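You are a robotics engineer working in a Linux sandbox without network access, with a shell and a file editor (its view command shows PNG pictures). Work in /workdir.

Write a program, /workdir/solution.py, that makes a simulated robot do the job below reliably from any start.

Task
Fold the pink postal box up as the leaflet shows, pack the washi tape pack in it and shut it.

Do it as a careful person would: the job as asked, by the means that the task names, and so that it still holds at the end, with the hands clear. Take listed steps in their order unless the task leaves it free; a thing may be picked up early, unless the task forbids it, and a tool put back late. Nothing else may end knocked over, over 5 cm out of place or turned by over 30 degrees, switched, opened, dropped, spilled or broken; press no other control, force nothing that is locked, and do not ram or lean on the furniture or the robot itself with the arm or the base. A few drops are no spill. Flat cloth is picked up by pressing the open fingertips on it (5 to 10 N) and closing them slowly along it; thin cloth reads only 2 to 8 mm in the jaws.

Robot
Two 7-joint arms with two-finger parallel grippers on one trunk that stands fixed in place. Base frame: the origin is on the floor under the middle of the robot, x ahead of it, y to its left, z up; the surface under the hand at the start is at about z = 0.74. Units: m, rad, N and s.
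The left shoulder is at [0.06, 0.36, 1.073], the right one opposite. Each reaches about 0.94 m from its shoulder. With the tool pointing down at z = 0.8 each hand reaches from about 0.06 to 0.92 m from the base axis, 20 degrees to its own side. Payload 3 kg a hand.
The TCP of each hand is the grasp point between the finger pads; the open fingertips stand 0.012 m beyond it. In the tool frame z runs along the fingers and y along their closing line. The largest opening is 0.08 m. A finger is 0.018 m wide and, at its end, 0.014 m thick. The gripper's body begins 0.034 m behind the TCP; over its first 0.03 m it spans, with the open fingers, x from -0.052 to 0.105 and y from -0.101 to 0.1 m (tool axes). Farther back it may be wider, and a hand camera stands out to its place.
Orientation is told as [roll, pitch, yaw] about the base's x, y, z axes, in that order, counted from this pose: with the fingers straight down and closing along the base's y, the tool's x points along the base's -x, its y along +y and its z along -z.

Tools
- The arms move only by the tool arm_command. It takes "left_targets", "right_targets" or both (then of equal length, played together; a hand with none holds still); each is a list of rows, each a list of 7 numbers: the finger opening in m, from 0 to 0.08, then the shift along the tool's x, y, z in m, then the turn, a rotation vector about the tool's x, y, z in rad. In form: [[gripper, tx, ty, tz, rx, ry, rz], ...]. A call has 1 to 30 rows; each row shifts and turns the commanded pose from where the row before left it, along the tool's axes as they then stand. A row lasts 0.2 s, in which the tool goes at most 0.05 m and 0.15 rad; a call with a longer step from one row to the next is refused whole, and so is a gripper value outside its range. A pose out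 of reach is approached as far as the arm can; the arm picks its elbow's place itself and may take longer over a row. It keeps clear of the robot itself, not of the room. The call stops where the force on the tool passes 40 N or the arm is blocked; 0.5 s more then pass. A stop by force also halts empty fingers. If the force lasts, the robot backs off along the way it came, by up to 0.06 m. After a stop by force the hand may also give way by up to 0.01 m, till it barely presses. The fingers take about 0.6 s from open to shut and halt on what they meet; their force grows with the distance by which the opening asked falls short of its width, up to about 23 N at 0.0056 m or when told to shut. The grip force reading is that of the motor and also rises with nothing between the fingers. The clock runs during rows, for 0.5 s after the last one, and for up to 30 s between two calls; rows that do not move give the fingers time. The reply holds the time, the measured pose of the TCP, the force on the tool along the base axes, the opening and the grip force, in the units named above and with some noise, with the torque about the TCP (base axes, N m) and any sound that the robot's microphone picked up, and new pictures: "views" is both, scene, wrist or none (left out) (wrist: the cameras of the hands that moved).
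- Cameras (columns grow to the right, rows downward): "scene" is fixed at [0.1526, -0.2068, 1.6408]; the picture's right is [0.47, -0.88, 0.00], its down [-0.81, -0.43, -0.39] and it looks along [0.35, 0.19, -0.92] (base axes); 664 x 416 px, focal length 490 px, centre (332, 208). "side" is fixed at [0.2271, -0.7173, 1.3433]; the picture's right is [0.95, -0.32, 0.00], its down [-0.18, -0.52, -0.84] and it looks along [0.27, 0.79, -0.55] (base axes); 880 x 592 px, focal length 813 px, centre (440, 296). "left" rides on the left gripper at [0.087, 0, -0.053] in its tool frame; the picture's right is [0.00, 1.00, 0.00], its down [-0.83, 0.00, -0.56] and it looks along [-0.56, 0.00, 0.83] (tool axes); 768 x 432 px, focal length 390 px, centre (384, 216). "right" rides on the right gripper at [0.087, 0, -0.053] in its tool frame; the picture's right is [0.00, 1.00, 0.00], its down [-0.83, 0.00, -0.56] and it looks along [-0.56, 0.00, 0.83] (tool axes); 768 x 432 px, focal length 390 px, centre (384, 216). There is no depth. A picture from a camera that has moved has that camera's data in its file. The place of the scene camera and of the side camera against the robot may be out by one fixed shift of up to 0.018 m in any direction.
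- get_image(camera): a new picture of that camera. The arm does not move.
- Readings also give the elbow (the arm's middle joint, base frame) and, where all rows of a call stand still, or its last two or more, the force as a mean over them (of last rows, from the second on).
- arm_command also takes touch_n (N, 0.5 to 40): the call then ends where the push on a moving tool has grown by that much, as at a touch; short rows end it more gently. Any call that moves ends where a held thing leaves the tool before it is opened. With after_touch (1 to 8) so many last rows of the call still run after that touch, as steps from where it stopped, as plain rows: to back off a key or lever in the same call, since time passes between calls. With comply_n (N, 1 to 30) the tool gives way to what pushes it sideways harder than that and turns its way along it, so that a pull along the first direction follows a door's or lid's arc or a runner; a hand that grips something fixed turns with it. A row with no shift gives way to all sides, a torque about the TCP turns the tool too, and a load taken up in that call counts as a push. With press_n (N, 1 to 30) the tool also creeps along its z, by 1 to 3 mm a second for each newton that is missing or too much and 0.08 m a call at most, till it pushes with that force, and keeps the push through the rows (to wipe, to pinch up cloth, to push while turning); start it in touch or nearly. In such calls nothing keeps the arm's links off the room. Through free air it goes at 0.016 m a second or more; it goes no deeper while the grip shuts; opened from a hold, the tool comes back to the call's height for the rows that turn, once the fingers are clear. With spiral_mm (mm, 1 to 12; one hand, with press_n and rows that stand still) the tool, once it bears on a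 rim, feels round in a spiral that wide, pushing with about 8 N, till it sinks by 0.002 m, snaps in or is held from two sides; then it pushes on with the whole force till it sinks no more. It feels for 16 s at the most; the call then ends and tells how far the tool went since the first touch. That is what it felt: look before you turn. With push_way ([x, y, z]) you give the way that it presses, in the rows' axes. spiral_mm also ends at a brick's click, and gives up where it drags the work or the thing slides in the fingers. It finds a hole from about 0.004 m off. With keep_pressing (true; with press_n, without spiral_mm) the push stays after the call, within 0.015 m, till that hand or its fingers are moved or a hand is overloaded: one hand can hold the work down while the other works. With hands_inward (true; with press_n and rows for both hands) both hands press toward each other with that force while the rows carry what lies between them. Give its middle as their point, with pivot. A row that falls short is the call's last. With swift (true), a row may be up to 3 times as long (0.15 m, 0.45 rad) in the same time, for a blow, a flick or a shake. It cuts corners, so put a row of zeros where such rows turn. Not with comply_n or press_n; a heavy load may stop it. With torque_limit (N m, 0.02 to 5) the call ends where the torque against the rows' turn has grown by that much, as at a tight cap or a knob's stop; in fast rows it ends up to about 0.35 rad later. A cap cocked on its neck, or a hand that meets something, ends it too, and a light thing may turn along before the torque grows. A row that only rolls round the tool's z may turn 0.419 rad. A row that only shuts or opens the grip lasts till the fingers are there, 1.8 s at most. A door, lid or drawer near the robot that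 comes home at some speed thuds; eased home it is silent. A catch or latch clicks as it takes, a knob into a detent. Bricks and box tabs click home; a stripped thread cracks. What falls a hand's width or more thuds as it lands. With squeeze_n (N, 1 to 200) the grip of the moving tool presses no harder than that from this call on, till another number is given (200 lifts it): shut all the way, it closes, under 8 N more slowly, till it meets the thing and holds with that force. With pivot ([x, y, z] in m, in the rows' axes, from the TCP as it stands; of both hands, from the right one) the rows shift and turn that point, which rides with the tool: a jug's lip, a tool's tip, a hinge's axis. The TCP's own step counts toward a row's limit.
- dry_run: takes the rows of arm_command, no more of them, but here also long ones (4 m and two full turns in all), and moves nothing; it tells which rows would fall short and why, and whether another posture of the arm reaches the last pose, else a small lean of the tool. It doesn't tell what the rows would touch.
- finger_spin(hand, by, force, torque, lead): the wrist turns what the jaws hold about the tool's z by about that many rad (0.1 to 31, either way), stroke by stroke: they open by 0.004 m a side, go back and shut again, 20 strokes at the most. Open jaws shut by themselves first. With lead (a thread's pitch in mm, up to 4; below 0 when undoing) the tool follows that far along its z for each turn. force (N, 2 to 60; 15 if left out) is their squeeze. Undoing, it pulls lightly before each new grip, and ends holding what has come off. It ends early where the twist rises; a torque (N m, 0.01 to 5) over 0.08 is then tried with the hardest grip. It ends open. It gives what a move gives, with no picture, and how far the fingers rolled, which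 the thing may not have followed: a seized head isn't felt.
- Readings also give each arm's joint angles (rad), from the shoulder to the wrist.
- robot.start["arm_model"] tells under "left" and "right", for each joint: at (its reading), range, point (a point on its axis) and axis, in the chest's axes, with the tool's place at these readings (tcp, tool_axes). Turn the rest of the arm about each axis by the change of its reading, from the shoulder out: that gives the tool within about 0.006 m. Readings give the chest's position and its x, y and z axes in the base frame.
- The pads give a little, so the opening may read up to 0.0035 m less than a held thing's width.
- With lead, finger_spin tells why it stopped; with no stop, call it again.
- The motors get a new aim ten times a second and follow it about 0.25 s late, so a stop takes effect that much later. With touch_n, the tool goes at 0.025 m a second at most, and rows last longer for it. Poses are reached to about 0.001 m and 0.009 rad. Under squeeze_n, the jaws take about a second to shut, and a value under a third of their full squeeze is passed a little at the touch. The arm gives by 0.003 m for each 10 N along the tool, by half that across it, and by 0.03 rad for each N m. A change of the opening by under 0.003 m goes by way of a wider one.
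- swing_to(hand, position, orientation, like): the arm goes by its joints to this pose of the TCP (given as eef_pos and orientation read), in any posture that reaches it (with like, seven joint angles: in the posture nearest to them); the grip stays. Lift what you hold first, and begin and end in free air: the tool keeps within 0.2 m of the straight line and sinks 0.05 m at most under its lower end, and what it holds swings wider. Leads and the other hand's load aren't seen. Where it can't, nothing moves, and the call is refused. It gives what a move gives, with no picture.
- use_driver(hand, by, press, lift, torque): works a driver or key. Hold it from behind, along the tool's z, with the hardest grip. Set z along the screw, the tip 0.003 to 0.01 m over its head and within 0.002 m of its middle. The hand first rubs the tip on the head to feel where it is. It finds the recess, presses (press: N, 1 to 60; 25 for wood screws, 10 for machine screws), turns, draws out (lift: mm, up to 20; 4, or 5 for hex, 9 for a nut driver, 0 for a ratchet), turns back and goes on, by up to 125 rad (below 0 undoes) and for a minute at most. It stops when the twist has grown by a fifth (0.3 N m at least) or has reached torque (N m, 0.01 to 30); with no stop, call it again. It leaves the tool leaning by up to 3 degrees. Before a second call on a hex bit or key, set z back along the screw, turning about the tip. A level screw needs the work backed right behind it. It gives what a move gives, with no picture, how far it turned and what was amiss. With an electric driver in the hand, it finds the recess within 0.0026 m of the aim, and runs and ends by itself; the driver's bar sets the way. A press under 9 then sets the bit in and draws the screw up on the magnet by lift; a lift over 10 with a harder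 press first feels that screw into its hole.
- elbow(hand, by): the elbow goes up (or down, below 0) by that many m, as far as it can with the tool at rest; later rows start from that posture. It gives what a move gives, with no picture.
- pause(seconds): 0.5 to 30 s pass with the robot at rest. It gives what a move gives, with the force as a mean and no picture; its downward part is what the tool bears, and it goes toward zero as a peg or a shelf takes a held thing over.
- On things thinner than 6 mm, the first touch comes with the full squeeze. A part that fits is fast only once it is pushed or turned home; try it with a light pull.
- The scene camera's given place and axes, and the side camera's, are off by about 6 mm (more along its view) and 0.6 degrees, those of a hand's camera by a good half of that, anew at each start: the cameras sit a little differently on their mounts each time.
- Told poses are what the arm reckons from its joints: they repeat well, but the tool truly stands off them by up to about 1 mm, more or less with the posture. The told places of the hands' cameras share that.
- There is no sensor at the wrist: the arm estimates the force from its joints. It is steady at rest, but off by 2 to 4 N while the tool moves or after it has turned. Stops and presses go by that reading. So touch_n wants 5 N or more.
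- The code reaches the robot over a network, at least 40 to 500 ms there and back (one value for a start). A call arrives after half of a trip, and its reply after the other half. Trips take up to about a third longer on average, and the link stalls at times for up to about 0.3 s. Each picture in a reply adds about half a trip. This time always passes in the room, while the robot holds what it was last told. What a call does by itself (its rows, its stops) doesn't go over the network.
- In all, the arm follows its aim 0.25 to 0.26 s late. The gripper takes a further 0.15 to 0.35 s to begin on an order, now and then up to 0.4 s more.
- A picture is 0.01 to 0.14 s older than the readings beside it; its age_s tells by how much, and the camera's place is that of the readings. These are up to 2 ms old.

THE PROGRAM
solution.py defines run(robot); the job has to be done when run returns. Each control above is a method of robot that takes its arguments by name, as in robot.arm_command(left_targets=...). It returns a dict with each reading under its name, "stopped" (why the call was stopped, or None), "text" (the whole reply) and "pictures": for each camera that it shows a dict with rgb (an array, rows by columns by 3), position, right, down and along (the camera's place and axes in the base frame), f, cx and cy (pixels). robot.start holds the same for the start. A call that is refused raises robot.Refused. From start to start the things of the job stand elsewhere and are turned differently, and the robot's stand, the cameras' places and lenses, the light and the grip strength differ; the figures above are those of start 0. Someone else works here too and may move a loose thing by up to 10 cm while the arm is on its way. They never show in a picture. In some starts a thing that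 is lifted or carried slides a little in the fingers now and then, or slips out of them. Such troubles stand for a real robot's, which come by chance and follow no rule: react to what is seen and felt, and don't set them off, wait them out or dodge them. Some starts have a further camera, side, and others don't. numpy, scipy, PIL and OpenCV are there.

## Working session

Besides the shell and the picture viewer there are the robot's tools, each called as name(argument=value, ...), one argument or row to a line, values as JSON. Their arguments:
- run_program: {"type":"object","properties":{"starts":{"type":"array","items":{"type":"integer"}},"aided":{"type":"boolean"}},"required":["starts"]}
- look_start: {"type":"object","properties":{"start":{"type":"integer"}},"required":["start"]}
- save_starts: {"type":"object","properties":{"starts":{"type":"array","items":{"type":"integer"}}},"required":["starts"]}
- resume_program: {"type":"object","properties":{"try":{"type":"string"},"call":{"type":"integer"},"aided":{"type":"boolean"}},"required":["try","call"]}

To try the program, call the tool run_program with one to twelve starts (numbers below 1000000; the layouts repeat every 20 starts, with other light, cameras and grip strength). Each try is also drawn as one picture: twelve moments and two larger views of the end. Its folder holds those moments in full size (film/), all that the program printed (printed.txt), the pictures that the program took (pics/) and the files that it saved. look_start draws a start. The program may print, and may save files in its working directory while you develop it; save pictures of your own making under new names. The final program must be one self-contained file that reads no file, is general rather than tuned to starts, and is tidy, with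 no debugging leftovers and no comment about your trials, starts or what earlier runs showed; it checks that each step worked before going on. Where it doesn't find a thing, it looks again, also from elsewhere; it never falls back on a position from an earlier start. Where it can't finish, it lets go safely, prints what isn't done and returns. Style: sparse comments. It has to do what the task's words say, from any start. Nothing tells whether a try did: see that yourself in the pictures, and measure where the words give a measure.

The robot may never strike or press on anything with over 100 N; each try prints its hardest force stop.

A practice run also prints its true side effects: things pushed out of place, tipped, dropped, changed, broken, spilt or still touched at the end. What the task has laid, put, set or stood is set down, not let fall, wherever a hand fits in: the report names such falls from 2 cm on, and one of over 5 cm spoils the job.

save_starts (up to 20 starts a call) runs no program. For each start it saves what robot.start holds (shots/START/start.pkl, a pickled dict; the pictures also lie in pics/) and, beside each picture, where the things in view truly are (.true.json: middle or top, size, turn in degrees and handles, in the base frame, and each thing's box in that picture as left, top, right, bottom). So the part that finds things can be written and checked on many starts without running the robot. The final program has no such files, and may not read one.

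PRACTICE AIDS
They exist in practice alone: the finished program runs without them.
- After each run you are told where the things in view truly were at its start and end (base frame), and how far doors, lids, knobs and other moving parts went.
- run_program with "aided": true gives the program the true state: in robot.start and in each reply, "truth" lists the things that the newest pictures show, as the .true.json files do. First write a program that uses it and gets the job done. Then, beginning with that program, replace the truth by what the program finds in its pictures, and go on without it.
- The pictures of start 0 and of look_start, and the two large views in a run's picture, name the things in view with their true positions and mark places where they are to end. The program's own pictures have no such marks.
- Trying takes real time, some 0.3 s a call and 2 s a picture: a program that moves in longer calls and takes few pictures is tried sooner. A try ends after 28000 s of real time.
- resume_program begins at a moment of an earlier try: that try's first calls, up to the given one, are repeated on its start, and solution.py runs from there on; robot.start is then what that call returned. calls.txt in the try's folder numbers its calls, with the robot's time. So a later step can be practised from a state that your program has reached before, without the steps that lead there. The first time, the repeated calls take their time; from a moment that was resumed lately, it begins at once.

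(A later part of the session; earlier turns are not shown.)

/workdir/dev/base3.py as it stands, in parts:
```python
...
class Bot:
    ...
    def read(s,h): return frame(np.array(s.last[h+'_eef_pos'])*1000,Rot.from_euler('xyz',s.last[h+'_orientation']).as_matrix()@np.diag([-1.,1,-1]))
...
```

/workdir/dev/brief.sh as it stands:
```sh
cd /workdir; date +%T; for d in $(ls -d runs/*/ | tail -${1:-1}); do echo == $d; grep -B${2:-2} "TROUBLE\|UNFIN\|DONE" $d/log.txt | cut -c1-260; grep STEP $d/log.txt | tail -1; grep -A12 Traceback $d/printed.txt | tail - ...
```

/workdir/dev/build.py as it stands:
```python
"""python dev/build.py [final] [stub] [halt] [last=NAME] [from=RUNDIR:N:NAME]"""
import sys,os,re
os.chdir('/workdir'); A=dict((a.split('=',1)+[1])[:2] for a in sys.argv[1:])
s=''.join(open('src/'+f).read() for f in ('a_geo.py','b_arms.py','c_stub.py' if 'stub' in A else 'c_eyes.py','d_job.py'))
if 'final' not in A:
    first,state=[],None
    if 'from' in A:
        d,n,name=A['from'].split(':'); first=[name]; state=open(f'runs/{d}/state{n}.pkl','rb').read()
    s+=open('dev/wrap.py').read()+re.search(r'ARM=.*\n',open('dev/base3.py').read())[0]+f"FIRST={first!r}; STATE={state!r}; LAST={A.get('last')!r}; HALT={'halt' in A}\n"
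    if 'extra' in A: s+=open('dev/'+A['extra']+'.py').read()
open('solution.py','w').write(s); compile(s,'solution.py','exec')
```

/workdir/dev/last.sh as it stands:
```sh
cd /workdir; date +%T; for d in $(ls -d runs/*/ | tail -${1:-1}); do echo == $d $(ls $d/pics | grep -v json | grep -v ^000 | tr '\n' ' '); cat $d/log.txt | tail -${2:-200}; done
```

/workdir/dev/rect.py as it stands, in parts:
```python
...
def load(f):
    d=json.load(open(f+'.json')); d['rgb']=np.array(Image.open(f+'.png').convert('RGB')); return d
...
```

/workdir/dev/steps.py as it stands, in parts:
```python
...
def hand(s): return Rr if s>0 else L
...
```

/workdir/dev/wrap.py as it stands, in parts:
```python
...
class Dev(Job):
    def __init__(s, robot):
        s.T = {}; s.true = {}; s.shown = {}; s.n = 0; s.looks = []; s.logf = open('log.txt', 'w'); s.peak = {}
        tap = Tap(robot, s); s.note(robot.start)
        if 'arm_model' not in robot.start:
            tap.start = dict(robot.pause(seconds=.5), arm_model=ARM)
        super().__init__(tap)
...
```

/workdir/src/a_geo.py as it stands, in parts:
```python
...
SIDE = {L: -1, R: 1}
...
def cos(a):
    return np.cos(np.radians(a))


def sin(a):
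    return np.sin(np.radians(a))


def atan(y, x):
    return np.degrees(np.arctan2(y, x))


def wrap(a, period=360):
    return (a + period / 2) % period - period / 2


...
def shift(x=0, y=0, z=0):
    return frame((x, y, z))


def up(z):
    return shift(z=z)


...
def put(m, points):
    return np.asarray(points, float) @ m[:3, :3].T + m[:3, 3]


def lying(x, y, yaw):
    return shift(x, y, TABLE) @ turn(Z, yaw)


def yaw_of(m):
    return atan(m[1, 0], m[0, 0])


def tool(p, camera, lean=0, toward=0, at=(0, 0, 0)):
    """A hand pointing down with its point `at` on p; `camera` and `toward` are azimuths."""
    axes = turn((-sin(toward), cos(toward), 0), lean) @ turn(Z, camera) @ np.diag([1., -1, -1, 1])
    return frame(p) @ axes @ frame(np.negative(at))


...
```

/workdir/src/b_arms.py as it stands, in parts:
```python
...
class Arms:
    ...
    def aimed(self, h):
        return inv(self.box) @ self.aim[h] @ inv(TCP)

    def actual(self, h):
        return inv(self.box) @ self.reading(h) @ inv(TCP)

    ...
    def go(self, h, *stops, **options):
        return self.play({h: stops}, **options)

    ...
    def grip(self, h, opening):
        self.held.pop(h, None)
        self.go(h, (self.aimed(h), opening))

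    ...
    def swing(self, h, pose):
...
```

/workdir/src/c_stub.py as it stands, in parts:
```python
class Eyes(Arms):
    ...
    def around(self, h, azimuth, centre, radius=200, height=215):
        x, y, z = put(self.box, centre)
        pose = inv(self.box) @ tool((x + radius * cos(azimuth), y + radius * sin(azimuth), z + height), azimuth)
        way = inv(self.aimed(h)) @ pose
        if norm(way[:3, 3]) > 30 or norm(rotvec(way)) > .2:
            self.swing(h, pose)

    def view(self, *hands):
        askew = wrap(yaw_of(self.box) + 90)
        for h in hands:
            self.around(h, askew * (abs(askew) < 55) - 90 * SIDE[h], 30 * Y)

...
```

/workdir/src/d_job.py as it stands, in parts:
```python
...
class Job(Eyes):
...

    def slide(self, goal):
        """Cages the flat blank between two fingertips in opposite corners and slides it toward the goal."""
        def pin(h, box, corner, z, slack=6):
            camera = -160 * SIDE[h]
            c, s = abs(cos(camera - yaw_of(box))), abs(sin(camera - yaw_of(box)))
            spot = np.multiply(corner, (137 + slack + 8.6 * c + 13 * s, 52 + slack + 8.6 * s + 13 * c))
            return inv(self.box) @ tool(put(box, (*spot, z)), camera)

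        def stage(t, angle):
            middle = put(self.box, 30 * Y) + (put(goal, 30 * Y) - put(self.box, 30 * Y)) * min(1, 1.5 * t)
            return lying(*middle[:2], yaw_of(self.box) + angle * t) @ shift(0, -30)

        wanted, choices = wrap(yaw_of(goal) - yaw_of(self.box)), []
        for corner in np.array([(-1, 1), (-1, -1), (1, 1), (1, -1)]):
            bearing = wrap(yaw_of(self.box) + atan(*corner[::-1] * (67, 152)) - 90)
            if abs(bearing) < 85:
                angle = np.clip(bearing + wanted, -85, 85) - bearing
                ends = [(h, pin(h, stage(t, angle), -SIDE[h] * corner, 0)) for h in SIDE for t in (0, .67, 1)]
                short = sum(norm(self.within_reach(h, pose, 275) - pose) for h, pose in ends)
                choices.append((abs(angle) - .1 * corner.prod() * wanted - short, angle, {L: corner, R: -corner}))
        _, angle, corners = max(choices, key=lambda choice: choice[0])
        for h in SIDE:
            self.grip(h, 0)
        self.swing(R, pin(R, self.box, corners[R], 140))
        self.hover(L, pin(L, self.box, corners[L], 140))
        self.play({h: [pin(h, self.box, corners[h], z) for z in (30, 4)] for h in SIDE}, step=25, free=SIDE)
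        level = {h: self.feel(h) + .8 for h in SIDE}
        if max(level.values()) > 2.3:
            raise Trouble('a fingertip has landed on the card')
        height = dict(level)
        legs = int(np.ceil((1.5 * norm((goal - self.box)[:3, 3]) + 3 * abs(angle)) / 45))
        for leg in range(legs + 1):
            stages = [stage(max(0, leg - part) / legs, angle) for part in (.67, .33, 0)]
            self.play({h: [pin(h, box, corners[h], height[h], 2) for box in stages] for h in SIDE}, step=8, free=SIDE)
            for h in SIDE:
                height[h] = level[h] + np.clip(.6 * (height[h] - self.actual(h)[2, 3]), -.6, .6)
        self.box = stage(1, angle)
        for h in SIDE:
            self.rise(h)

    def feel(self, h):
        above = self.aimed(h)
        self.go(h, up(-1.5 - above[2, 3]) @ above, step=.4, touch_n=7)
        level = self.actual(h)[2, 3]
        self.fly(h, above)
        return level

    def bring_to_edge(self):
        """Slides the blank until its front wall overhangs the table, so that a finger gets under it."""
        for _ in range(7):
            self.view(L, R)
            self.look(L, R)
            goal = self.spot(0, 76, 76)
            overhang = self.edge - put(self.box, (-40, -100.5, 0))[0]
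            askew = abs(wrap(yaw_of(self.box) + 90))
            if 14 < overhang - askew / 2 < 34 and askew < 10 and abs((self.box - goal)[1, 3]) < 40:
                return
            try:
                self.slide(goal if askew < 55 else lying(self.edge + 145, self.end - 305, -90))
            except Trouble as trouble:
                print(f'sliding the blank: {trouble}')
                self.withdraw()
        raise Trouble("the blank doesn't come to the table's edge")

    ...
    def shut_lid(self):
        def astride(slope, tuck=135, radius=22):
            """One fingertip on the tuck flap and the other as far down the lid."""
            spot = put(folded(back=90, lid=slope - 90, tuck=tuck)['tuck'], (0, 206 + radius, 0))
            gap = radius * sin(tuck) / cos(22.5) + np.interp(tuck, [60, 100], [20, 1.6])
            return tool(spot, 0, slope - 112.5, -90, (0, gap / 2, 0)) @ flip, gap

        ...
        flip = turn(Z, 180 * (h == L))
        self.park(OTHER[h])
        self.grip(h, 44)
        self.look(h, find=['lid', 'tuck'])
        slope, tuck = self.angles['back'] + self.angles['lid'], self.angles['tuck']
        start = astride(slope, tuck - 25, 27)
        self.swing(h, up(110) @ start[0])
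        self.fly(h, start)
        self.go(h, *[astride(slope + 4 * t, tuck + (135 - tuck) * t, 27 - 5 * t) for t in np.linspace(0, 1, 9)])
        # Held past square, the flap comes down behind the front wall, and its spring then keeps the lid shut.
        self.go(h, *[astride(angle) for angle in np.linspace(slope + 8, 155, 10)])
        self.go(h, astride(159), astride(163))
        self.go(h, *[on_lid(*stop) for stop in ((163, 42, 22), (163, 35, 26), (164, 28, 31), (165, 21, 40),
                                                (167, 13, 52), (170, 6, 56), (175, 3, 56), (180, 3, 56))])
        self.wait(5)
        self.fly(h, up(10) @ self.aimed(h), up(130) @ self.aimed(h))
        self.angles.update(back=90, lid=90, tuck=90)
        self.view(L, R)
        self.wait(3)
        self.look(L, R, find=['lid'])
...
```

```bash
cd /workdir && sed -n '/STEP folding the front/,/STEP folding the back/p' runs/071_start11/log.txt | cut -c1-230; grep -h "row [0-9]*:" runs/071_start8/log.txt | head -1
```

```text
STEP folding the front wall 46 {'box': [471.0, -323.0, -41.0], 'edge': 325, 'end': 75, 'holder': None, 'locked': set()}
  47:77 view+3 swing_to |[0 0 1] 0/0
  51:81 slide+22 l[-200 30 215] e[-0.3 -1.2 1.2] F[-1 -1 -4] g0.0 |[0 0 1] 0/0
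  52:82 slide+22 r[200 30 215] e[-0.2 0.2 -0.1] F[-4 -4 2] g0.0 |[0 0 1] 0/0
  53:86 slide+23 swing_to |[0 0 1] 0/0
  54:88 hover+3 swing_to |[0 0 1] 0/0
  58:92 slide+25 l[-155 -74 4] e[1.0 -1.0 0.3] F[0 -1 -1] g0.0 r[159 72 4] e[0.9 0.6 0.0] F[-1 0 1] g0.0 |[0 0 1] 0/0
  59:96 feel+2 l[-155.2 -73.8 -2.5] e[-0.1 0.2 -1.0] F[-2 1 0] g0.0 |[0 0 1] 0/0
  60:97 feel+4 l[-155.1 -74.0 3.2] e[-0.1 0.0 -1.0] F[1 1 -1] g0.0 |[0 0 1] 0/0
  61:100 feel+2 r[159.3 72.8 0.1] e[0.1 0.4 1.6] F[-1 -2 4] g0.0 |[0 0 1] 0/0
  62:102 feel+4 r[158.8 72.2 3.4] e[-0.4 -0.1 -0.6] F[0 0 -1] g0.0 |[0 0 1] 0/0
  63:103 slide+33 l[-151.6 -68.8 -2.0] e[0.1 0.4 -0.3] F[-1 0 -2] g0.0 r[154.8 67.3 1.0] e[0.2 -0.5 0.1] F[0 0 -1] g0.0 |[0 0 1] 0/0
  64:105 slide+33 l[-179.7 -47.5 -1.9] e[0.6 0.3 -0.4] F[2 0 -1] g0.0 r[138.2 59.5 1.2] e[0.1 0.5 0.4] F[1 -1 0] g0.0 |[-20 6 1] -5/0
  65:107 slide+33 l[-207.2 -24.8 -1.3] e[0.0 0.6 0.2] F[0 1 -2] g0.0 r[120.4 49.9 1.5] e[0.3 0.0 0.8] F[1 -1 0] g0.0 |[-42 14 1] -10/0
  66:109 slide+33 l[-232.3 -1.7 -2.0] e[0.3 0.5 -0.2] F[1 1 -1] g0.0 r[100.4 41.3 0.6] e[0.2 0.5 0.2] F[0 0 -1] g0.0 |[-62 21 1] -15/0
  67:111 slide+33 l[-255.8 22.2 -1.3] e[0.4 0.4 0.3] F[2 0 -2] g0.0 r[78.7 32.0 1.1] e[0.1 0.1 0.3] F[0 -1 0] g0.0 |[-85 28 1] -21/0
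  68:113 slide+33 l[-277.1 45.9 -2.0] e[0.7 -0.3 -0.1] F[1 -1 -1] g0.0 r[55.2 23.2 0.1] e[-0.1 -0.1 -0.6] F[0 0 0] g0.0 |[-108 34 1] -27/0
  69:115 slide+33 l[-296.9 71.0 -2.1] e[0.6 0.3 -0.5] F[1 0 -1] g0.0 r[32.5 16.4 1.1] e[0.2 0.2 -0.2] F[0 -1 -2] g0.0 |[-130 43 1] -32/0
  70:117 slide+33 l[-295.9 88.5 -1.9] e[0.4 -0.1 -0.5] F[-1 -1 0] g0.0 r[27.2 3.1 0.8] e[-0.5 0.1 -0.2] F[1 0 -1] g0.0 |[-132 45 1] -37/0
  71:118 slide+33 l[-294.7 97.3 -1.6] e[-1.6 -8.9 -0.2] F[-2 -19 -1] g0.0 r[21.8 -9.8 1.4] e[0.0 0.0 0.4] F[0 -1 0] g0.0 |[-136 45 1] -41/0
  72:120 slide+33 l[-296.2 96.4 -2.0] e[-8.0 -27.0 -0.4] F[-1 2 0] g1.5 r[20.5 -12.7 0.9] e[6.0 9.4 0.2] F[0 0 -1] g0.0 |[-136 42 1] -42/0 !!stopped in row 3 (left hand): the force on the tool passed its limit at 50 N (the reading
  73:126 withdraw+14 l[-296.7 96.0 -1.9] e[-0.5 -0.3 0.1] F[-2 -3 -1] g9.0 |[-136 41 1] -41/0
  74:128 withdraw+17 l[-295 99 49] e[0.6 1.7 0.8] F[1 1 -1] g13.5 |[-135 42 22] -42/8 front=-2 rO=3 lfe=12
  75:130 rise+2 l[-295 99 200] e[0.9 0.6 -0.5] F[-1 1 -2] g14.1 |[-136 44 1] -42/0 rO=0 lfe=0
  76:131 withdraw+17 r[20 -13 51] e[-0.6 -0.8 0.1] F[0 -1 0] g0.0 |[-136 44 1] -42/0
  77:133 rise+2 r[21 -12 199] e[0.2 0.2 -0.6] F[1 -2 -1] g0.0 |[-136 44 1] -42/0
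  78:135 view+3 l[-218 44 212] e[-17.6 13.8 -3.3] F[-1 1 -3] g14.1 |[-136 44 1] -42/0 !!left hand out of reach, approached as far as the arm can: row 3 (row 3: the arm would meet the other arm; shor
TROUBLE a pose is out of reach
  80:137 withdraw+14 l[-218 44 212] e[-0.3 0.1 0.1] F[-2 1 -3] g26.1 |[-136 44 1] -42/0
  81:140 view+3 swing_to |[-136 44 1] -42/0
  85:144 view+3 swing_to |[0 0 1] 0/0
  86:148 view+3 swing_to |[0 0 1] 0/0
  90:151 fold_front+8 r[200 30 215] e[0.1 0.0 0.0] F[1 -3 1] g80.1 |[0 0 1] 0/0
  91:155 hover+3 swing_to |[0 0 1] 0/0
  95:158 fold_front+10 r[10 31 10] e[0.2 -0.5 0.1] F[0 1 -2] g80.1 |[0 0 1] 0/0
  96:160 fold_front+11 r[10 30 7] e[0.3 -0.3 -3.2] F[2 -4 14] g80.1 |[0 0 1] 0/0 front=0
  99:162 fold_front+16 l[-200 29 215] e[0.3 -1.0 0.6] F[0 0 -1] g30.0 |[0 0 1] 0/0
  100:164 fold_front+17 swing_to |[0 0 1] 0/0
  101:167 fold_front+18 l[-38.8 -114.1 -12.3] e[1.2 0.5 0.0] F[0 -1 -2] g30.0 |[0 0 1] 0/0
  102:170 fold_front+20 l[-40.2 -103.0 -3.9] e[-0.2 -3.6 -9.5] F[0 -2 -5] g30.0 |[-1 3 3] 0/2 front=3 !!stopped in row 9 (right hand): the force on the tool passed its limit at 40 N (the readings are from after the
TROUBLE stopped in row 9 (right hand): the force on the tool passed its limit at 40 N (the readings are from after the stop); the commanded pose is now the me
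  104:171 withdraw+14 l[-40.2 -103.5 -3.8] e[0.0 -0.5 0.1] F[0 -4 -4] g42.0 |[0 4 2] 0/1
  105:173 withdraw+17 l[-40 -124 41] e[0.3 0.2 0.0] F[1 -1 -4] g42.0 |[0 4 1] 0/0
  106:175 rise+2 l[-40 -124 201] e[-0.3 0.3 0.6] F[2 -1 -3] g42.0 |[0 4 1] 0/0
  107:176 withdraw+14 r[10 33 7] e[0.0 0.0 0.0] F[2 0 1] g80.1 |[0 4 1] 0/0
  108:177 withdraw+17 r[10 64 47] e[-0.3 0.4 -0.2] F[3 -1 -1] g80.1 |[0 4 1] 0/0
  109:179 rise+2 r[11 63 199] e[0.8 -0.4 -0.7] F[1 -1 0] g80.1 |[0 4 1] 0/0
  110:182 view+3 swing_to |[0 4 1] 0/0
  111:186 view+3 swing_to |[0 4 1] 0/0
  118:190 fold_front+8 r[200 26 215] e[-0.1 0.0 -0.1] F[0 -4 1] g80.1 |[0 0 1] 0/0
  119:194 hover+3 swing_to |[0 0 1] 0/0
  123:196 fold_front+10 r[10 32 10] e[0.3 0.5 -0.1] F[0 -2 0] g80.1 |[0 0 1] 0/0
  124:198 fold_front+11 r[11 31 7] e[0.4 -0.1 -3.3] F[1 -6 17] g79.8 |[0 0 1] 0/0
  127:201 fold_front+16 l[-201 26 215] e[0.2 0.1 0.2] F[0 -1 -2] g30.0 |[0 0 1] 0/0
  128:203 fold_front+17 swing_to |[0 0 1] 0/0
  129:206 fold_front+18 l[-39.0 -115.2 -12.1] e[1.0 -0.7 0.3] F[1 -2 -3] g30.0 |[0 0 1] 0/0
  130:209 fold_front+20 l[-40 -102 5] e[0.1 -2.3 -0.5] F[-1 -6 -4] g30.0 |[-1 2 3] 0/2 front=14
  131:213 fold_front+21 l[-40 -29 19] e[0.2 0.1 2.0] F[0 -4 4] g30.0 |[-1 2 1] 0/0 rfe=-13 front=145 lfe=-13
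  132:224 fold_front+22 pause l[-40 -29 19] e[0.2 0.5 1.5] F[0 -3 3] g30.0 r[10 34 7] e[-0.5 2.4 0.2] F[1 -1 16] g79.8 |[-1 2 1] 0/0 rfe=-18 lfe=-18
  133:227 fold_front+23 l[-170 -81 138] e[-0.1 1.1 -0.2] F[1 -3 -4] g30.0 |[-1 2 1] 0/0 rfe=-6 front=86 lfe=-6
  134:229 rise+2 r[10 31 131] e[-0.3 -0.4 -5.5] F[1 1 -2] g80.1 |[-1 2 1] 0/0
  135:231 view+3 swing_to |[-1 2 1] 0/0
  136:235 view+3 swing_to |[-1 2 1] 0/0
STEP folding the back wall 139 {'box': [403.0, -200.0, -83.0], 'edge': 325, 'end': 75, 'holder': None, 'locked': set()}
  40:58 slide+25 l[-158 -71 52] e[0.0 -0.3 47.9] F[0 1 0] g0.0 r[150 77 59] e[-6.2 3.2 54.9] F[4 1 1] g0.0 |[0 0 1] 0/0 !!right hand out of reach, approached as far as the arm can: row 4 (row 4: joint 4 at its end (1 is at the shoul
```

```bash
cd /workdir && cat >> dev/wrap.py <<'E'
def print(*a, file=None, _p=print, **k):
    if file: _p(*a, file=file, **k)
    else: _p('SAID', *[str(x)[:170] for x in a], file=LOGF[0], flush=True)
LOGF = []
E
sed -i "s/s.logf = open('log.txt', 'w');/s.logf = open('log.txt', 'w'); LOGF.append(s.logf);/" dev/wrap.py
sed -i 's/"TROUBLE\\|UNFIN\\|DONE"/"SAID\\|UNFIN\\|DONE"/' dev/brief.sh
python - <<'E'
s=open('src/d_job.py').read()
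s=s.replace('''        self.go(h, *[astride(slope + 4 * t, tuck + (135 - tuck) * t, 27 - 5 * t) for t in np.linspace(0, 1, 9)])
''','''        self.go(h, *[astride(slope + 4 * t, tuck + (132 - tuck) * t, 27 - 5 * t) for t in np.linspace(0, 1, 7)])
''').replace("tuck=135, radius","tuck=132, radius").replace("cos(22.5)","cos(24)").replace("slope - 112.5","slope - 114")
s=s.replace('''        self.go(h, *[astride(angle) for angle in np.linspace(slope + 8, 155, 10)])
''','''        for angle in np.linspace(slope + 8, 155, 10):
            self.go(h, up(np.interp(angle, [92, 115, 135, 155], [0, 3, 3, 0])) @ astride(angle)[0])
''')
open('src/d_job.py','w').write(s)
E
python dev/build.py stub halt "from=071_start11:372:shut" last=shut
```

```text
(no output)
```

resume_program(
  try="071_start11",
  call=372,
  aided=true,
)

```text
start 11: the program ran to its end; ended at 702 s after 6 calls; force stops 4, the hardest at 50 N; side effects: none; picture: runs/072_start11/film.png
truly, at the start (base frame, m): pink postal box middle [0.471, -0.323, 0.741], turned -41.0 degrees; washi tape pack middle [0.499, -0.021, 0.75], turned 53.0 degrees; pink postal box inside top [0.474, -0.32, 0.742], turned -41.0 degrees; pink postal box left lid wing middle [0.497, -0.139, 0.741], turned to 0.0 degrees (shut 90.0, open 0.0); letter peg middle [0.47, -0.6, 0.767], turned -90.0 degrees; pink postal box right front ear middle [0.506, -0.453, 0.741], turned to -0.0 degrees (shut 90.0, open 0.0); pink postal box left back ear middle [0.436, -0.193, 0.741], turned to 0.0 degrees (shut 90.0, open 0.0); letter peg middle [0.525, -0.6, 0.767], turned -90.0 degrees; pink postal box front wall middle [0.421, -0.381, 0.741], turned to 0.0 degrees (shut 90.0, open 0.0); pink postal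 box tuck flap middle [0.62, -0.151, 0.741], turned to -0.0 degrees (shut 90.0, open 0.0); pink postal box lid middle [0.572, -0.206, 0.741], turned to -0.0 degrees (shut 90.0, open 0.0); letter rack middle [0.525, -0.6, 0.75], turned -90.0 degrees; pink postal box right outer wall middle [0.558, -0.398, 0.741], turned to -0.0 degrees (shut 90.0, open 0.0); letter peg middle [0.58, -0.6, 0.767], turned -90.0 degrees; pink postal box right wall top middle [0.578, -0.415, 0.741], turned to 0.0 degrees (shut 90.0, open 0.0); pink postal box right inner wall middle [0.597, -0.432, 0.741], turned to 0.0 degrees (shut 90.0, open 0.0)
truly, at the end (base frame, m): pink postal box middle [0.475, -0.197, 0.741], turned -85.0 degrees; washi tape pack middle [0.429, -0.189, 0.753], turned 91.0 degrees; pink postal box inside top [0.479, -0.197, 0.742], turned -85.0 degrees; pink postal box right inner wall middle [0.489, -0.364, 0.742], turned to 0.8 degrees (shut 90.0, open 0.0); pink postal box right front ear middle [0.409, -0.315, 0.744], turned to 1.0 degrees (shut 90.0, open 0.0); pink postal box right wall top middle [0.487, -0.338, 0.741], turned to 0.7 degrees (shut 90.0, open 0.0); pink postal box right outer wall middle [0.485, -0.312, 0.741], turned to 0.1 degrees (shut 90.0, open 0.0); pink postal box right back ear middle [0.56, -0.302, 0.741], turned to 0.0 degrees (shut 90.0, open 0.0); pink postal box back wall middle [0.552, -0.191, 0.741], turned to -0.1 degrees (shut 90.0, open 0.0); letter peg middle [0.47, -0.6, 0.767], turned -90.0 degrees; pink postal box lid middle [0.628, -0.184, 0.741], turned to 0.1 degrees (shut 90.0, open 0.0); letter peg middle [0.525, -0.6, 0.767], turned -90.0 degrees; pink postal box front wall middle [0.398, -0.204, 0.743], turned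 to 5.9 degrees (shut 90.0, open 0.0); pink postal box left back ear middle [0.541, -0.08, 0.741], turned to 0.3 degrees (shut 90.0, open 0.0); pink postal box left outer wall middle [0.465, -0.083, 0.741], turned to 0.2 degrees (shut 90.0, open 0.0); pink postal box left lid wing middle [0.622, -0.084, 0.741], turned to 0.2 degrees (shut 90.0, open 0.0)
truly, parts that move: pink postal box left lid wing turns from 90 (shut) to 0 (open) degrees: 0 at the start, 0 to 0.2 on the way, 0.2 at the end; pink postal box right front ear turns from 90 (shut) to 0 (open) degrees: -0 at the start, -0 to 1.4 on the way, 1 at the end; pink postal box left back ear turns from 90 (shut) to 0 (open) degrees: 0 at the start, -0.1 to 0.3 on the way, 0.3 at the end; pink postal box front wall turns from 90 (shut) to 0 (open) degrees: 0 at the start, -2.1 to 17.7 on the way, 5.9 at the end; pink postal box tuck flap turns from 90 (shut) to 0 (open) degrees: -0 at the start, -0 to -0 on the way, -0 at the end; pink postal box lid turns from 90 (shut) to 0 (open) degrees: -0 at the start, -0.4 to 0.1 on the way, 0.1 at the end; pink postal box right outer wall turns from 90 (shut) to 0 (open) degrees: -0 at the start, -0 to 3.1 on the way, 0.1 at the end; pink postal box right wall top turns from 90 (shut) to 0 (open) degrees: 0 at the start, 0 to 1.2 on the way, 0.7 at the end
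```

```bash
cd /workdir && sh dev/last.sh 1 200 | cut -c1-250 | head -26
```

```text
03:49:59
== runs/072_start11/ 422_right.png 426_scene.png 427_left.png 429_side.png
STEP shutting the lid 372 {'box': [434.0, -125.0, -85.0], 'edge': 325, 'end': 75, 'holder': None, 'locked': {'right', 'left'}}
  373:697 shut_lid+13 swing_to |[75 35 1] 0/0 lw=95 front=6 tuck=57 lid=-5 back=90 rw=96
  374:698 shut_lid+14 l[-200 30 215] e[-0.7 -0.4 0.2] F[0 -1 2] g44.1 |[75 35 1] 0/0
  377:702 shut_lid+18 l[-11 60 277] e[-8.2 -4.2 -2.2] F[-3 -2 2] g44.1 |[0 0 1] 0/0 lw=0 lid=0 back=-0 !!left hand out of reach, approached as far as the arm can: row 8 (row 8: the arm is stretched; short by 0.009 m
TROUBLE a pose is out of reach
```

```bash
cd /workdir && python dev/build.py stub halt "from=069_start0:312:shut" last=shut
```

```text
(no output)
```

resume_program(
  try="069_start0",
  call=312,
  aided=true,
)

```text
start 0: the program ran to its end; ended at 599 s after 27 calls; force stops 0; side effects: none; picture: runs/073_start0/film.png
truly, at the start (base frame, m): pink postal box middle [0.399, -0.103, 0.741], turned -75.0 degrees; washi tape pack middle [0.577, 0.136, 0.75], turned 153.0 degrees; pink postal box inside top [0.403, -0.102, 0.742], turned -75.0 degrees; pink postal box left lid wing middle [0.525, 0.034, 0.741], turned to 0.0 degrees (shut 90.0, open 0.0); pink postal box left back ear middle [0.445, 0.024, 0.741], turned to 0.0 degrees (shut 90.0, open 0.0); letter peg middle [0.53, -0.45, 0.767], turned -90.0 degrees; pink postal box left inner wall middle [0.357, 0.059, 0.741], turned to 0.0 degrees (shut 90.0, open 0.0); letter peg middle [0.475, -0.45, 0.767], turned -90.0 degrees; pink postal box left wall top middle [0.364, 0.034, 0.741],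 turned to 0.0 degrees (shut 90.0, open 0.0); pink postal box left outer wall middle [0.37, 0.009, 0.741], turned to 0.0 degrees (shut 90.0, open 0.0); letter rack middle [0.475, -0.45, 0.75], turned -90.0 degrees; letter peg middle [0.42, -0.45, 0.767], turned -90.0 degrees; pink postal box lid middle [0.548, -0.064, 0.741], turned to -0.0 degrees (shut 90.0, open 0.0); pink postal box tuck flap middle [0.619, -0.046, 0.741], turned to -0.0 degrees (shut 90.0, open 0.0); pink postal box back wall middle [0.474, -0.083, 0.741], turned to -0.0 degrees (shut 90.0, open 0.0); pink postal box right inner wall middle [0.441, -0.264, 0.741], turned to 0.0 degrees (shut 90.0, open 0.0)
truly, at the end (base frame, m): pink postal box middle [0.405, -0.039, 0.741], turned -86.0 degrees; washi tape pack middle [0.403, -0.04, 0.752], turned 93.0 degrees; pink postal box inside top [0.409, -0.038, 0.742], turned -86.0 degrees; pink postal box left wall top middle [0.399, 0.05, 0.789], turned to 86.9 degrees (shut 90.0, open 0.0); pink postal box right wall top middle [0.41, -0.127, 0.789], turned to 87.6 degrees (shut 90.0, open 0.0); pink postal box left lid wing middle [0.4, 0.042, 0.772], turned to 94.6 degrees (shut 90.0, open 0.0); pink postal box right lid wing middle [0.41, -0.12, 0.772], turned to 93.2 degrees (shut 90.0, open 0.0); pink postal box left outer wall middle [0.399, 0.052, 0.765], turned to 89.4 degrees (shut 90.0, open 0.0); pink postal box right outer wall middle [0.411, -0.13, 0.765], turned to 89.5 degrees (shut 90.0, open 0.0); pink postal box left back ear middle [0.43, 0.052, 0.764], turned to 89.5 degrees (shut 90.0, open 0.0); pink postal box left inner wall middle [0.4, 0.047, 0.766], turned to 92.2 degrees (shut 90.0, open 0.0); pink postal box right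 inner wall middle [0.41, -0.125, 0.766], turned to 92.6 degrees (shut 90.0, open 0.0); pink postal box lid middle [0.407, -0.039, 0.789], turned to 90.8 degrees (shut 90.0, open 0.0); pink postal box back wall middle [0.459, -0.035, 0.765], turned to 89.0 degrees (shut 90.0, open 0.0); pink postal box tuck flap middle [0.354, -0.042, 0.768], turned to 88.4 degrees (shut 90.0, open 0.0); letter peg middle [0.475, -0.45, 0.767], turned -90.0 degrees
truly, parts that move: pink postal box left lid wing turns from 90 (shut) to 0 (open) degrees: 0 at the start, 0 to 94.7 on the way, 94.6 at the end; pink postal box left back ear turns from 90 (shut) to 0 (open) degrees: 0 at the start, 0 to 89.5 on the way, 89.5 at the end; pink postal box left inner wall turns from 90 (shut) to 0 (open) degrees: 0 at the start, 0 to 92.2 on the way, 92.2 at the end; pink postal box left wall top turns from 90 (shut) to 0 (open) degrees: 0 at the start, 0 to 86.9 on the way, 86.9 at the end; pink postal box left outer wall turns from 90 (shut) to 0 (open) degrees: 0 at the start, 0 to 89.4 on the way, 89.4 at the end; pink postal box lid turns from 90 (shut) to 0 (open) degrees: -0 at the start, -3.8 to 90.9 on the way, 90.8 at the end; pink postal box tuck flap turns from 90 (shut) to 0 (open) degrees: -0 at the start, -0 to 130.1 on the way, 88.4 at the end; pink postal box back wall turns from 90 (shut) to 0 (open) degrees: -0 at the start, -0 to 89 on the way, 89 at the end
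```

```bash
cd /workdir && sh dev/last.sh 1 200 | cut -c1-250 | head -26
```

```text
03:50:49
== runs/073_start0/ 358_right.png 361_scene.png 362_left.png 384_scene.png 385_left.png 386_right.png
STEP shutting the lid 312 {'box': [401.0, -39.0, -85.0], 'edge': 275, 'end': 225, 'holder': None, 'locked': {'right', 'left'}}
  313:563 shut_lid+13 swing_to |[0 0 1] 0/0 lw=95 lbe=90 lI=92 lT=87 lO=89 lid=-4 tuck=57 back=89 rI=93 rbe=90 rT=88 rw=93 rO=90 rfe=90 front=90 lfe=90
  314:564 shut_lid+14 l[-200 30 215] e[-0.2 0.2 -0.3] F[1 -1 0] g44.5 |[0 0 1] 0/0
  317:567 shut_lid+18 swing_to |[0 0 1] 0/0
  318:569 shut_lid+19 l[0 67 169] e[0.3 1.1 0.3] F[-1 -1 0] g35.5 |[0 0 1] 0/0
  319:571 shut_lid+20 l[0 47 137] e[-0.2 0.5 1.2] F[1 1 4] g19.6 |[0 0 1] 0/0 lid=1 tuck=128
  320:572 shut_lid+23 l[-1 41 135] e[-0.5 0.6 0.4] F[1 -1 0] g20.1 |[-1 0 1] 0/0 lid=5
  321:573 shut_lid+23 l[1 31 135] e[0.6 0.8 0.7] F[1 0 1] g19.9 |[1 -4 1] 0/0 lid=8
  322:574 shut_lid+23 l[0 21 132] e[-0.4 0.1 0.4] F[-1 0 2] g20.4 |[1 -5 1] 0/0 lid=15
  323:574 shut_lid+23 l[0 12 128] e[-0.2 0.9 0.3] F[2 -2 2] g19.9 |[1 -4 1] 0/0 lid=21
  324:575 shut_lid+23 l[0 4 122] e[-0.3 1.2 -0.2] F[2 0 1] g20.3 |[1 -3 1] 0/0 lid=29
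  325:576 shut_lid+23 l[0 -5 116] e[0.1 0.7 0.5] F[2 -2 0] g20.3 |[1 -2 1] 0/0 lid=36
  326:577 shut_lid+23 l[-1 -12 109] e[-0.8 0.9 0.7] F[-1 1 1] g20.4 |[0 -1 1] 0/0 lid=43
  327:578 shut_lid+23 l[0 -18 99] e[-0.3 0.9 0.0] F[1 -1 2] g20.4 |[0 1 1] 0/0 lid=52 tuck=125
  328:579 shut_lid+23 l[-1 -23 89] e[-0.5 1.0 0.0] F[1 0 2] g20.4 |[0 3 1] 0/0 lid=59
  329:580 shut_lid+23 l[0 -28 79] e[-0.2 0.6 0.6] F[-1 -1 3] g20.3 |[0 5 1] 0/0 lid=67 tuck=120
  330:581 shut_lid+24 l[-1 -30 66] e[-0.6 1.2 -0.1] F[1 -1 3] g20.1 |[0 9 1] 0/0 lid=76 tuck=109
  331:583 shut_lid+25 l[0 -56 48] e[0.0 1.1 -0.1] F[0 -1 2] g56.4 |[0 4 1] -1/0 lid=91 tuck=88
  332:588 shut_lid+27 pause l[0 -56 48] e[-0.1 1.4 0.0] F[1 0 1] g56.5 r[362 -3 220] e[0.0 0.0 0.1] F[1 1 -1] g30.4 |[0 4 1] -1/0
  333:590 shut_lid+28 l[0 -56 178] e[-0.5 1.0 -0.5] F[1 0 0] g56.5 |[0 4 1] -1/0
  334:592 view+3 swing_to |[0 4 1] -1/0
  335:594 view+3 swing_to |[0 4 1] -1/0
  336:598 shut_lid+31 pause l[-200 30 215] e[0.1 0.2 -0.1] F[1 -2 2] g56.5 r[200 30 215] e[0.2 -0.1 0.2] F[5 0 -2] g30.4 |[0 4 1] -1/0
```

```bash
cd /workdir && python - <<'E'
s=open('src/d_job.py').read()
s=s.replace('''        for angle in np.linspace(slope + 8, 155, 10):
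            self.go(h, up(np.interp(angle, [92, 115, 135, 155], [0, 3, 3, 0])) @ astride(angle)[0])
        self.go(h, astride(159), astride(163))
''','''        self.go(h, *[up(np.interp(angle, [92, 115, 135, 155], [0, 3, 3, 0])) @ astride(angle)[0]
                     for angle in (*np.linspace(slope + 8, 155, 10), 159, 163)])
''')
a=s.index('    def slide(self'); b=s.index('        for h in SIDE:\n            self.grip(h, 0)\n        self.swing(R, pin')
s=s[:a]+'''    def slide(self, goal):
        """Cages the flat blank between two fingertips in opposite corners and slides it toward the goal."""
        def pin(h, box, corner, z, slack=6):
            camera = -160 * SIDE[h]
            c, s = abs(cos(camera - yaw_of(box))), abs(sin(camera - yaw_of(box)))
            spot = put(box, (*corner * (137 + slack + 8.6 * c + 13 * s, 52 + slack + 8.6 * s + 13 * c), z))
            x, y, _ = spot - self.chains[h].points[0]
            lean = (np.clip(np.hypot(x, y), 305, 785) - np.hypot(x, y)) / 3.8
            return inv(self.box) @ tool(spot + abs(lean) / 4 * Z, camera, lean, atan(y, x))

        def stage(t, angle):
            middle = put(self.box, 30 * Y) + (put(goal, 30 * Y) - put(self.box, 30 * Y)) * min(1, 1.5 * t)
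            return lying(*middle[:2], yaw_of(self.box) + angle * t) @ shift(0, -30)

        wanted, distance, choices = wrap(yaw_of(goal) - yaw_of(self.box)), norm((goal - self.box)[:3, 3]), []
        for corner in np.array([(-1, 1), (-1, -1), (1, 1), (1, -1)]):
            bearing = wrap(yaw_of(self.box) + atan(*corner[::-1] * (67, 152)) - 90)
            if abs(bearing) < 85:
                angle, lean = np.clip(bearing + wanted, -85, 85) - bearing, 0
                for t in np.linspace(0, 1, 11):
                    axes = [pin(h, stage(t, angle), -SIDE[h] * corner, 0)[:3, 2] for h in SIDE]
                    lean = max(lean, *[atan(norm(axis[:2]), -axis[2]) for axis in axes])
                    gain = t * (abs(angle) + distance / 4 + 10) - .1 * corner.prod() * wanted
                    choices += [(gain - lean / 2 - 20 * max(0, lean - 8), angle, t, corner)] * int(t > .15)
        _, angle, end, corner = max(choices, key=lambda choice: choice[0])
        corners = {L: corner, R: -corner}
'''+s[b:]
s=s.replace('''        legs = int(np.ceil((1.5 * norm((goal - self.box)[:3, 3]) + 3 * abs(angle)) / 45))
''','''        legs = int(np.ceil(end * (1.5 * distance + 3 * abs(angle)) / 45))
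''').replace("stage(max(0, leg - part) / legs, angle)","stage(end * max(0, leg - part) / legs, angle)").replace("self.box = stage(1, angle)","self.box = stage(end, angle)")
s=s.replace("np.clip(.6 * (height[h] - self.actual(h)[2, 3]), -.6, .6)","np.clip(.6 * (self.aimed(h) - self.actual(h))[2, 3], -.6, .6)")
s=s.replace('''    def feel(self, h):
        above = self.aimed(h)
        self.go(h, up(-1.5 - above[2, 3]) @ above, step=.4, touch_n=7)
        level = self.actual(h)[2, 3]
''','''    def feel(self, h, height=4):
        """How much higher than thought the table is under the hand."""
        above = self.aimed(h)
        if self.aim[h][0, 3] < self.edge + 5:
            return .3
        self.go(h, up(-height - 1.5) @ above, step=.4, touch_n=7)
        level = max(-1.2, height + (self.actual(h) - above)[2, 3])
''')
open('src/d_job.py','w').write(s)
s=open('src/c_stub.py').read()
s=s.replace('''        for h in hands:
            self.around(h, askew''','''        if len(hands) > 1 and self.aim[R][1, 3] + self.aim[L][1, 3] > 2 * self.box[1, 3]:
            hands = R, L
        for h in hands:
            self.around(h, askew''')
open('src/c_stub.py','w').write(s)
E
python dev/build.py stub
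```

```text
(no output)
```

run_program(
  starts=[8,18],
  aided=true,
)

```text
start 8: the program ran to its end; ended at 654 s after 356 calls; force stops 0; side effects: none; picture: runs/074_start8/film.png
truly, at the start (base frame, m): pink postal box middle [0.379, -0.09, 0.741], turned -134.0 degrees; washi tape pack middle [0.532, 0.106, 0.75], turned 148.0 degrees; pink postal box inside top [0.382, -0.092, 0.742], turned -134.0 degrees; leaflet middle [0.729, -0.096, 0.873], turned -89.0 degrees; pink postal box tuck flap middle [0.543, -0.247, 0.741], turned to -0.0 degrees (shut 90.0, open 0.0); pink postal box lid middle [0.491, -0.196, 0.741], turned to -0.0 degrees (shut 90.0, open 0.0); pink postal box left lid wing middle [0.561, -0.125, 0.741], turned to 0.0 degrees (shut 90.0, open 0.0); pink postal box right lid wing middle [0.423, -0.27, 0.741], turned to 0.0 degrees (shut 90.0, open 0.0); pink postal box back wall middle [0.435, -0.143, 0.741], turned to -0.0 degrees (shut 90.0, open 0.0); pink postal box left back ear middle [0.511, -0.062, 0.741], turned to 0.0 degrees (shut 90.0, open 0.0); letter peg middle [0.48, -0.5, 0.767], turned -90.0 degrees; pink postal box right back ear middle [0.357, -0.223, 0.741], turned to 0.0 degrees (shut 90.0, open 0.0); pink postal box left inner wall middle [0.495, 0.031, 0.741], turned to 0.0 degrees (shut 90.0, open 0.0); pink postal box left wall top middle [0.477, 0.012, 0.741], turned to 0.0 degrees (shut 90.0, open 0.0); pink postal box left front ear middle [0.402, 0.043, 0.741], turned to -0.0 degrees (shut 90.0, open 0.0); letter peg middle [0.425, -0.5, 0.767], turned -90.0 degrees
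truly, at the end (base frame, m): pink postal box inside top [0.378, -0.04, 0.742], turned -86.0 degrees; pink postal box right wall top middle [0.38, -0.128, 0.789], turned to 89.8 degrees (shut 90.0, open 0.0); pink postal box left wall top middle [0.367, 0.049, 0.789], turned to 87.0 degrees (shut 90.0, open 0.0); pink postal box right lid wing middle [0.38, -0.121, 0.771], turned to 94.2 degrees (shut 90.0, open 0.0); pink postal box right outer wall middle [0.38, -0.131, 0.765], turned to 89.5 degrees (shut 90.0, open 0.0); pink postal box left outer wall middle [0.367, 0.051, 0.765], turned to 89.4 degrees (shut 90.0, open 0.0); pink postal box left lid wing middle [0.368, 0.04, 0.771], turned to 97.5 degrees (shut 90.0, open 0.0); pink postal box right inner wall middle [0.38, -0.126, 0.765], turned to 90.6 degrees (shut 90.0, open 0.0); pink postal box left inner wall middle [0.368, 0.046, 0.766], turned to 92.1 degrees (shut 90.0, open 0.0); pink postal box lid middle [0.376, -0.04, 0.788], turned to 92.2 degrees (shut 90.0, open 0.0); pink postal box back wall middle [0.428, -0.036, 0.765], turned to 88.5 degrees (shut 90.0, open 0.0); pink postal box tuck flap middle [0.323, -0.044, 0.767], turned to 87.0 degrees (shut 90.0, open 0.0); pink postal box front wall middle [0.32, -0.044, 0.765], turned to 89.8 degrees (shut 90.0, open 0.0); leaflet middle [0.735, -0.096, 0.873], turned -89.0 degrees
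truly, parts that move: pink postal box tuck flap turns from 90 (shut) to 0 (open) degrees: -0 at the start, -0 to 132.4 on the way, 87 at the end; pink postal box lid turns from 90 (shut) to 0 (open) degrees: -0 at the start, -110.7 to 92.2 on the way, 92.2 at the end; pink postal box left lid wing turns from 90 (shut) to 0 (open) degrees: 0 at the start, -0.2 to 166.4 on the way, 97.5 at the end; pink postal box right lid wing turns from 90 (shut) to 0 (open) degrees: 0 at the start, -0.8 to 161.9 on the way, 94.2 at the end; pink postal box back wall turns from 90 (shut) to 0 (open) degrees: -0 at the start, -0.1 to 153.6 on the way, 88.5 at the end; pink postal box left back ear turns from 90 (shut) to 0 (open) degrees: 0 at the start, -32.6 to 148 on the way, 89.4 at the end; pink postal box right back ear turns from 90 (shut) to 0 (open) degrees: 0 at the start, -32.6 to 148.1 on the way, 89.5 at the end; pink postal box left inner wall turns from 90 (shut) to 0 (open) degrees: 0 at the start, 0 to 108.4 on the way, 92.1 at the end

start 18: the program ran to its end; ended at 1015 s after 736 calls; force stops 0; side effects: none; picture: runs/074_start18/film.png
truly, at the start (base frame, m): pink postal box middle [0.684, -0.105, 0.741], turned 162.0 degrees; washi tape pack middle [0.702, 0.075, 0.75], turned -124.0 degrees; pink postal box inside top [0.683, -0.109, 0.742], turned 162.0 degrees; pink postal box lid middle [0.636, -0.251, 0.741], turned to -0.0 degrees (shut 90.0, open 0.0); pink postal box tuck flap middle [0.613, -0.321, 0.741], turned to -0.0 degrees (shut 90.0, open 0.0); pink postal box right lid wing middle [0.54, -0.222, 0.741], turned to 0.0 degrees (shut 90.0, open 0.0); pink postal box back wall middle [0.66, -0.179, 0.741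], turned to -0.0 degrees (shut 90.0, open 0.0); pink postal box left lid wing middle [0.731, -0.284, 0.741], turned to 0.0 degrees (shut 90.0, open 0.0); pink postal box right back ear middle [0.554, -0.142, 0.741], turned to 0.0 degrees (shut 90.0, open 0.0); pink postal box left back ear middle [0.766, -0.211, 0.741], turned to 0.0 degrees (shut 90.0, open 0.0); letter peg middle [0.67, -0.5, 0.767], turned -90.0 degrees; pink postal box right outer wall middle [0.574, -0.069, 0.741], turned to -0.0 degrees (shut 90.0, open 0.0); pink postal box right wall top middle [0.549, -0.061, 0.741], turned to -0.0 degrees (shut 90.0, open 0.0); letter peg middle [0.725, -0.5, 0.767], turned -90.0 degrees; pink postal box left outer wall middle [0.793, -0.14, 0.741], turned to -0.0 degrees (shut 90.0, open 0.0); pink postal box right inner wall middle [0.525, -0.053, 0.741], turned to -0.0 degrees (shut 90.0, open 0.0)
truly, at the end (base frame, m): pink postal box middle [0.687, -0.105, 0.741], turned -167.0 degrees; washi tape pack middle [0.799, 0.127, 0.75], turned 0.0 degrees; pink postal box inside top [0.688, -0.109, 0.742], turned -167.0 degrees; pink postal box left back ear middle [0.813, -0.154, 0.741], turned to 0.5 degrees (shut 90.0, open 0.0); pink postal box right front ear middle [0.561, -0.057, 0.741], turned to 0.1 degrees (shut 90.0, open 0.0); leaflet middle [1.022, -0.065, 0.873], turned -88.0 degrees; pink postal box left wall top middle [0.825, -0.073, 0.741], turned to -0.2 degrees (shut 90.0, open 0.0); pink postal box left inner wall middle [0.85, -0.067, 0.741], turned to 0.2 degrees (shut 90.0, open 0.0); pink postal box right wall top middle [0.549, -0.137, 0.741], turned to -0.0 degrees (shut 90.0, open 0.0); pink postal box left outer wall middle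 [0.799, -0.079, 0.741], turned to 0.0 degrees (shut 90.0, open 0.0); pink postal box right inner wall middle [0.524, -0.143, 0.741], turned to 0.0 degrees (shut 90.0, open 0.0); pink postal box right outer wall middle [0.575, -0.131, 0.741], turned to -0.0 degrees (shut 90.0, open 0.0); pink postal box left lid wing middle [0.82, -0.234, 0.741], turned to 0.0 degrees (shut 90.0, open 0.0); pink postal box back wall middle [0.705, -0.181, 0.741], turned to -0.0 degrees (shut 90.0, open 0.0); pink postal box left front ear middle [0.778, -0.006, 0.741], turned to 0.0 degrees (shut 90.0, open 0.0); pink postal box right back ear middle [0.596, -0.205, 0.741], turned to 0.0 degrees (shut 90.0, open 0.0)
truly, parts that move: pink postal box lid turns from 90 (shut) to 0 (open) degrees: -0 at the start, -0 to -0 on the way, 0 at the end; pink postal box tuck flap turns from 90 (shut) to 0 (open) degrees: -0 at the start, -0 to -0 on the way, -0 at the end; pink postal box right lid wing turns from 90 (shut) to 0 (open) degrees: 0 at the start, 0 to 0 on the way, 0 at the end; pink postal box back wall turns from 90 (shut) to 0 (open) degrees: -0 at the start, -0 to -0 on the way, -0 at the end; pink postal box left lid wing turns from 90 (shut) to 0 (open) degrees: 0 at the start, 0 to 0 on the way, 0 at the end; pink postal box right back ear turns from 90 (shut) to 0 (open) degrees: 0 at the start, 0 to 0 on the way, 0 at the end; pink postal box left back ear turns from 90 (shut) to 0 (open) degrees: 0 at the start, 0 to 0.5 on the way, 0.5 at the end; pink postal box right outer wall turns from 90 (shut) to 0 (open) degrees: -0 at the start, -0 to -0 on the way, -0 at the end
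```

```bash
cd /workdir && sh dev/brief.sh 2 | cut -c1-250 | head -60
```

```text
04:00:46
== runs/074_start18/
  167:242 rise+2 r[-150 70 133] e[-0.2 1.2 0.2] F[-1 0 0] g0.0 |[2 2 1] -1/0
TROUBLE the blank doesn't come to the table's edge
SAID folding the front wall: the blank doesn't come to the table's edge
--
  308:433 rise+2 r[-149 69 133] e[-0.3 0.8 0.3] F[0 1 -1] g0.0 |[2 -1 1] -1/0
TROUBLE the blank doesn't come to the table's edge
SAID folding the front wall: the blank doesn't come to the table's edge
--
  449:625 rise+2 r[-148 68 133] e[0.7 0.3 0.2] F[1 -1 -2] g0.0 |[2 0 1] -1/0
TROUBLE the blank doesn't come to the table's edge
SAID folding the front wall: the blank doesn't come to the table's edge
--
  590:817 rise+2 r[-148 67 132] e[0.7 -0.4 -0.3] F[0 1 0] g0.0 |[2 0 1] -1/0
TROUBLE the blank doesn't come to the table's edge
SAID folding the front wall: the blank doesn't come to the table's edge
--
  731:1009 rise+2 r[-148 68 132] e[0.2 0.1 0.0] F[-1 0 -2] g0.0 |[2 1 1] -1/0
TROUBLE the blank doesn't come to the table's edge
SAID folding the front wall: the blank doesn't come to the table's edge
UNFINISHED folding the front wall, folding the back wall, folding the r
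STEP folding the front wall 27 {'box': [684.0, -105.0, 162.0], 'edge': 525, 'end': 175, 'holder': None, 'locked': set()}
== runs/074_start8/
  329:606 rise+2 r[89 -34 102] e[0.9 -0.4 -59.6] F[-2 2 0] g30.3 |[0 1 1] 0/0 !!right hand out of reach, approached as far as the arm can: row 3 (row 3: the arm would meet the robot's body; 
TROUBLE a pose is out of reach
SAID folding the tuck flap: a pose is out of reach
--
  352:649 view+5 swing_to |[1 -3 1] -1/0
  353:653 shut_lid+30 pause l[-200 30 215] e[0.0 0.0 0.0] F[1 4 2] g55.9 r[200 30 215] e[-0.4 0.2 -0.5] F[8 -3 -4] g42.3 |[1 -3 1] -1/0
DONE
STEP shutting the lid 339 {'box': [377.0, -39.0, -85.0], 'edge': 225, 'end': 175, 'holder': None, 'locked': {'left', 'right'}}
```

```bash
cd /workdir && sed -i 's/            try:\n                self.slide(goal/XX/' src/d_job.py && python - <<'E'
s=open('src/d_job.py').read()
s=s.replace('''            try:
                self.slide(goal if askew < 55 else lying(self.edge + 145, self.end - 305, -90))
''','''            try:
                self.slide(goal if askew < 55 else self.spot(490, 70, 145, inset=305))
''')
open('src/d_job.py','w').write(s)
E
python dev/build.py stub; python - <<'E'
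import pickle
for l in pickle.load(open('/workdir/runs/074_start8/looks.pkl','rb')):
    t=l['T'].get('leaflet'); print(l['n'],t and t['centre'][0],end='; ')
E
cat dev/t2.py; timeout 500 python dev/t2.py 18 2>&1 | tail -5; ls
```

```text
3 0.729; 4 0.729; 9 0.729; 14 0.729; 19 0.729; 27 0.729; 32 0.729; 39 0.729; 58 0.729; 65 0.729; 79 0.729; 84 0.729; 88 0.729; 101 0.729; 105 0.729; 110 0.729; 125 0.729; 131 0.729; 137 0.729; 145 0.729; 147 0.729; 155 0.729; 160 0.729; 164 0.729; 170 0.729; 178 0.729; 180 0.729; 188 0.729; 190 0.729; 208 0.729; 215 0.729; 221 0.729; 240 0.729; 242 0.729; 255 0.729; 260 0.729; 264 0.729; 270 0.729; 283 0.729; 285 0.729; 292 0.729; 297 0.729; 303 0.729; 308 0.729; 314 0.729; 339 0.729; 343 0.729; 356 0.735; import os,sys,time; sys.path[:0]=['/workdir','/workdir/dev']
from sim import *
import solution
LAY={0:(399,-103,-75,577,136,153,275,225),1:(486,-123,-97,450,88,9,325,125),3:(494,-13,102,733,68,-172,325,125),5:(348,-98,-78,541,52,-25,225,125),7:(362,55,-87,508,138,-86,225,225),8:(379,-90,-134,532,106,148,225,195),11:(471,-323,-41,499,-21,53,325,75),14:(446,14,-112,532,226,-5,325,275),16:(359,-101,-94,578,98,55,275,175),18:(684,-105,162,702,75,-124,525,175)}
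n=int(sys.argv[1]); a=LAY[n]; os.makedirs(f'/tmp/w{n}',exist_ok=True); os.chdir(f'/tmp/w{n}')
s=Sim(box=a[:3],pack=(*a[3:6],12),xf=a[6],yl=a[7],start=n,k=140,fmu=.7)
t=time.time(); solution.run(s); s.save(); print(time.time()-t)
66.65415549278259
dev
pics
runs
shots
solution.py
src
start0
```

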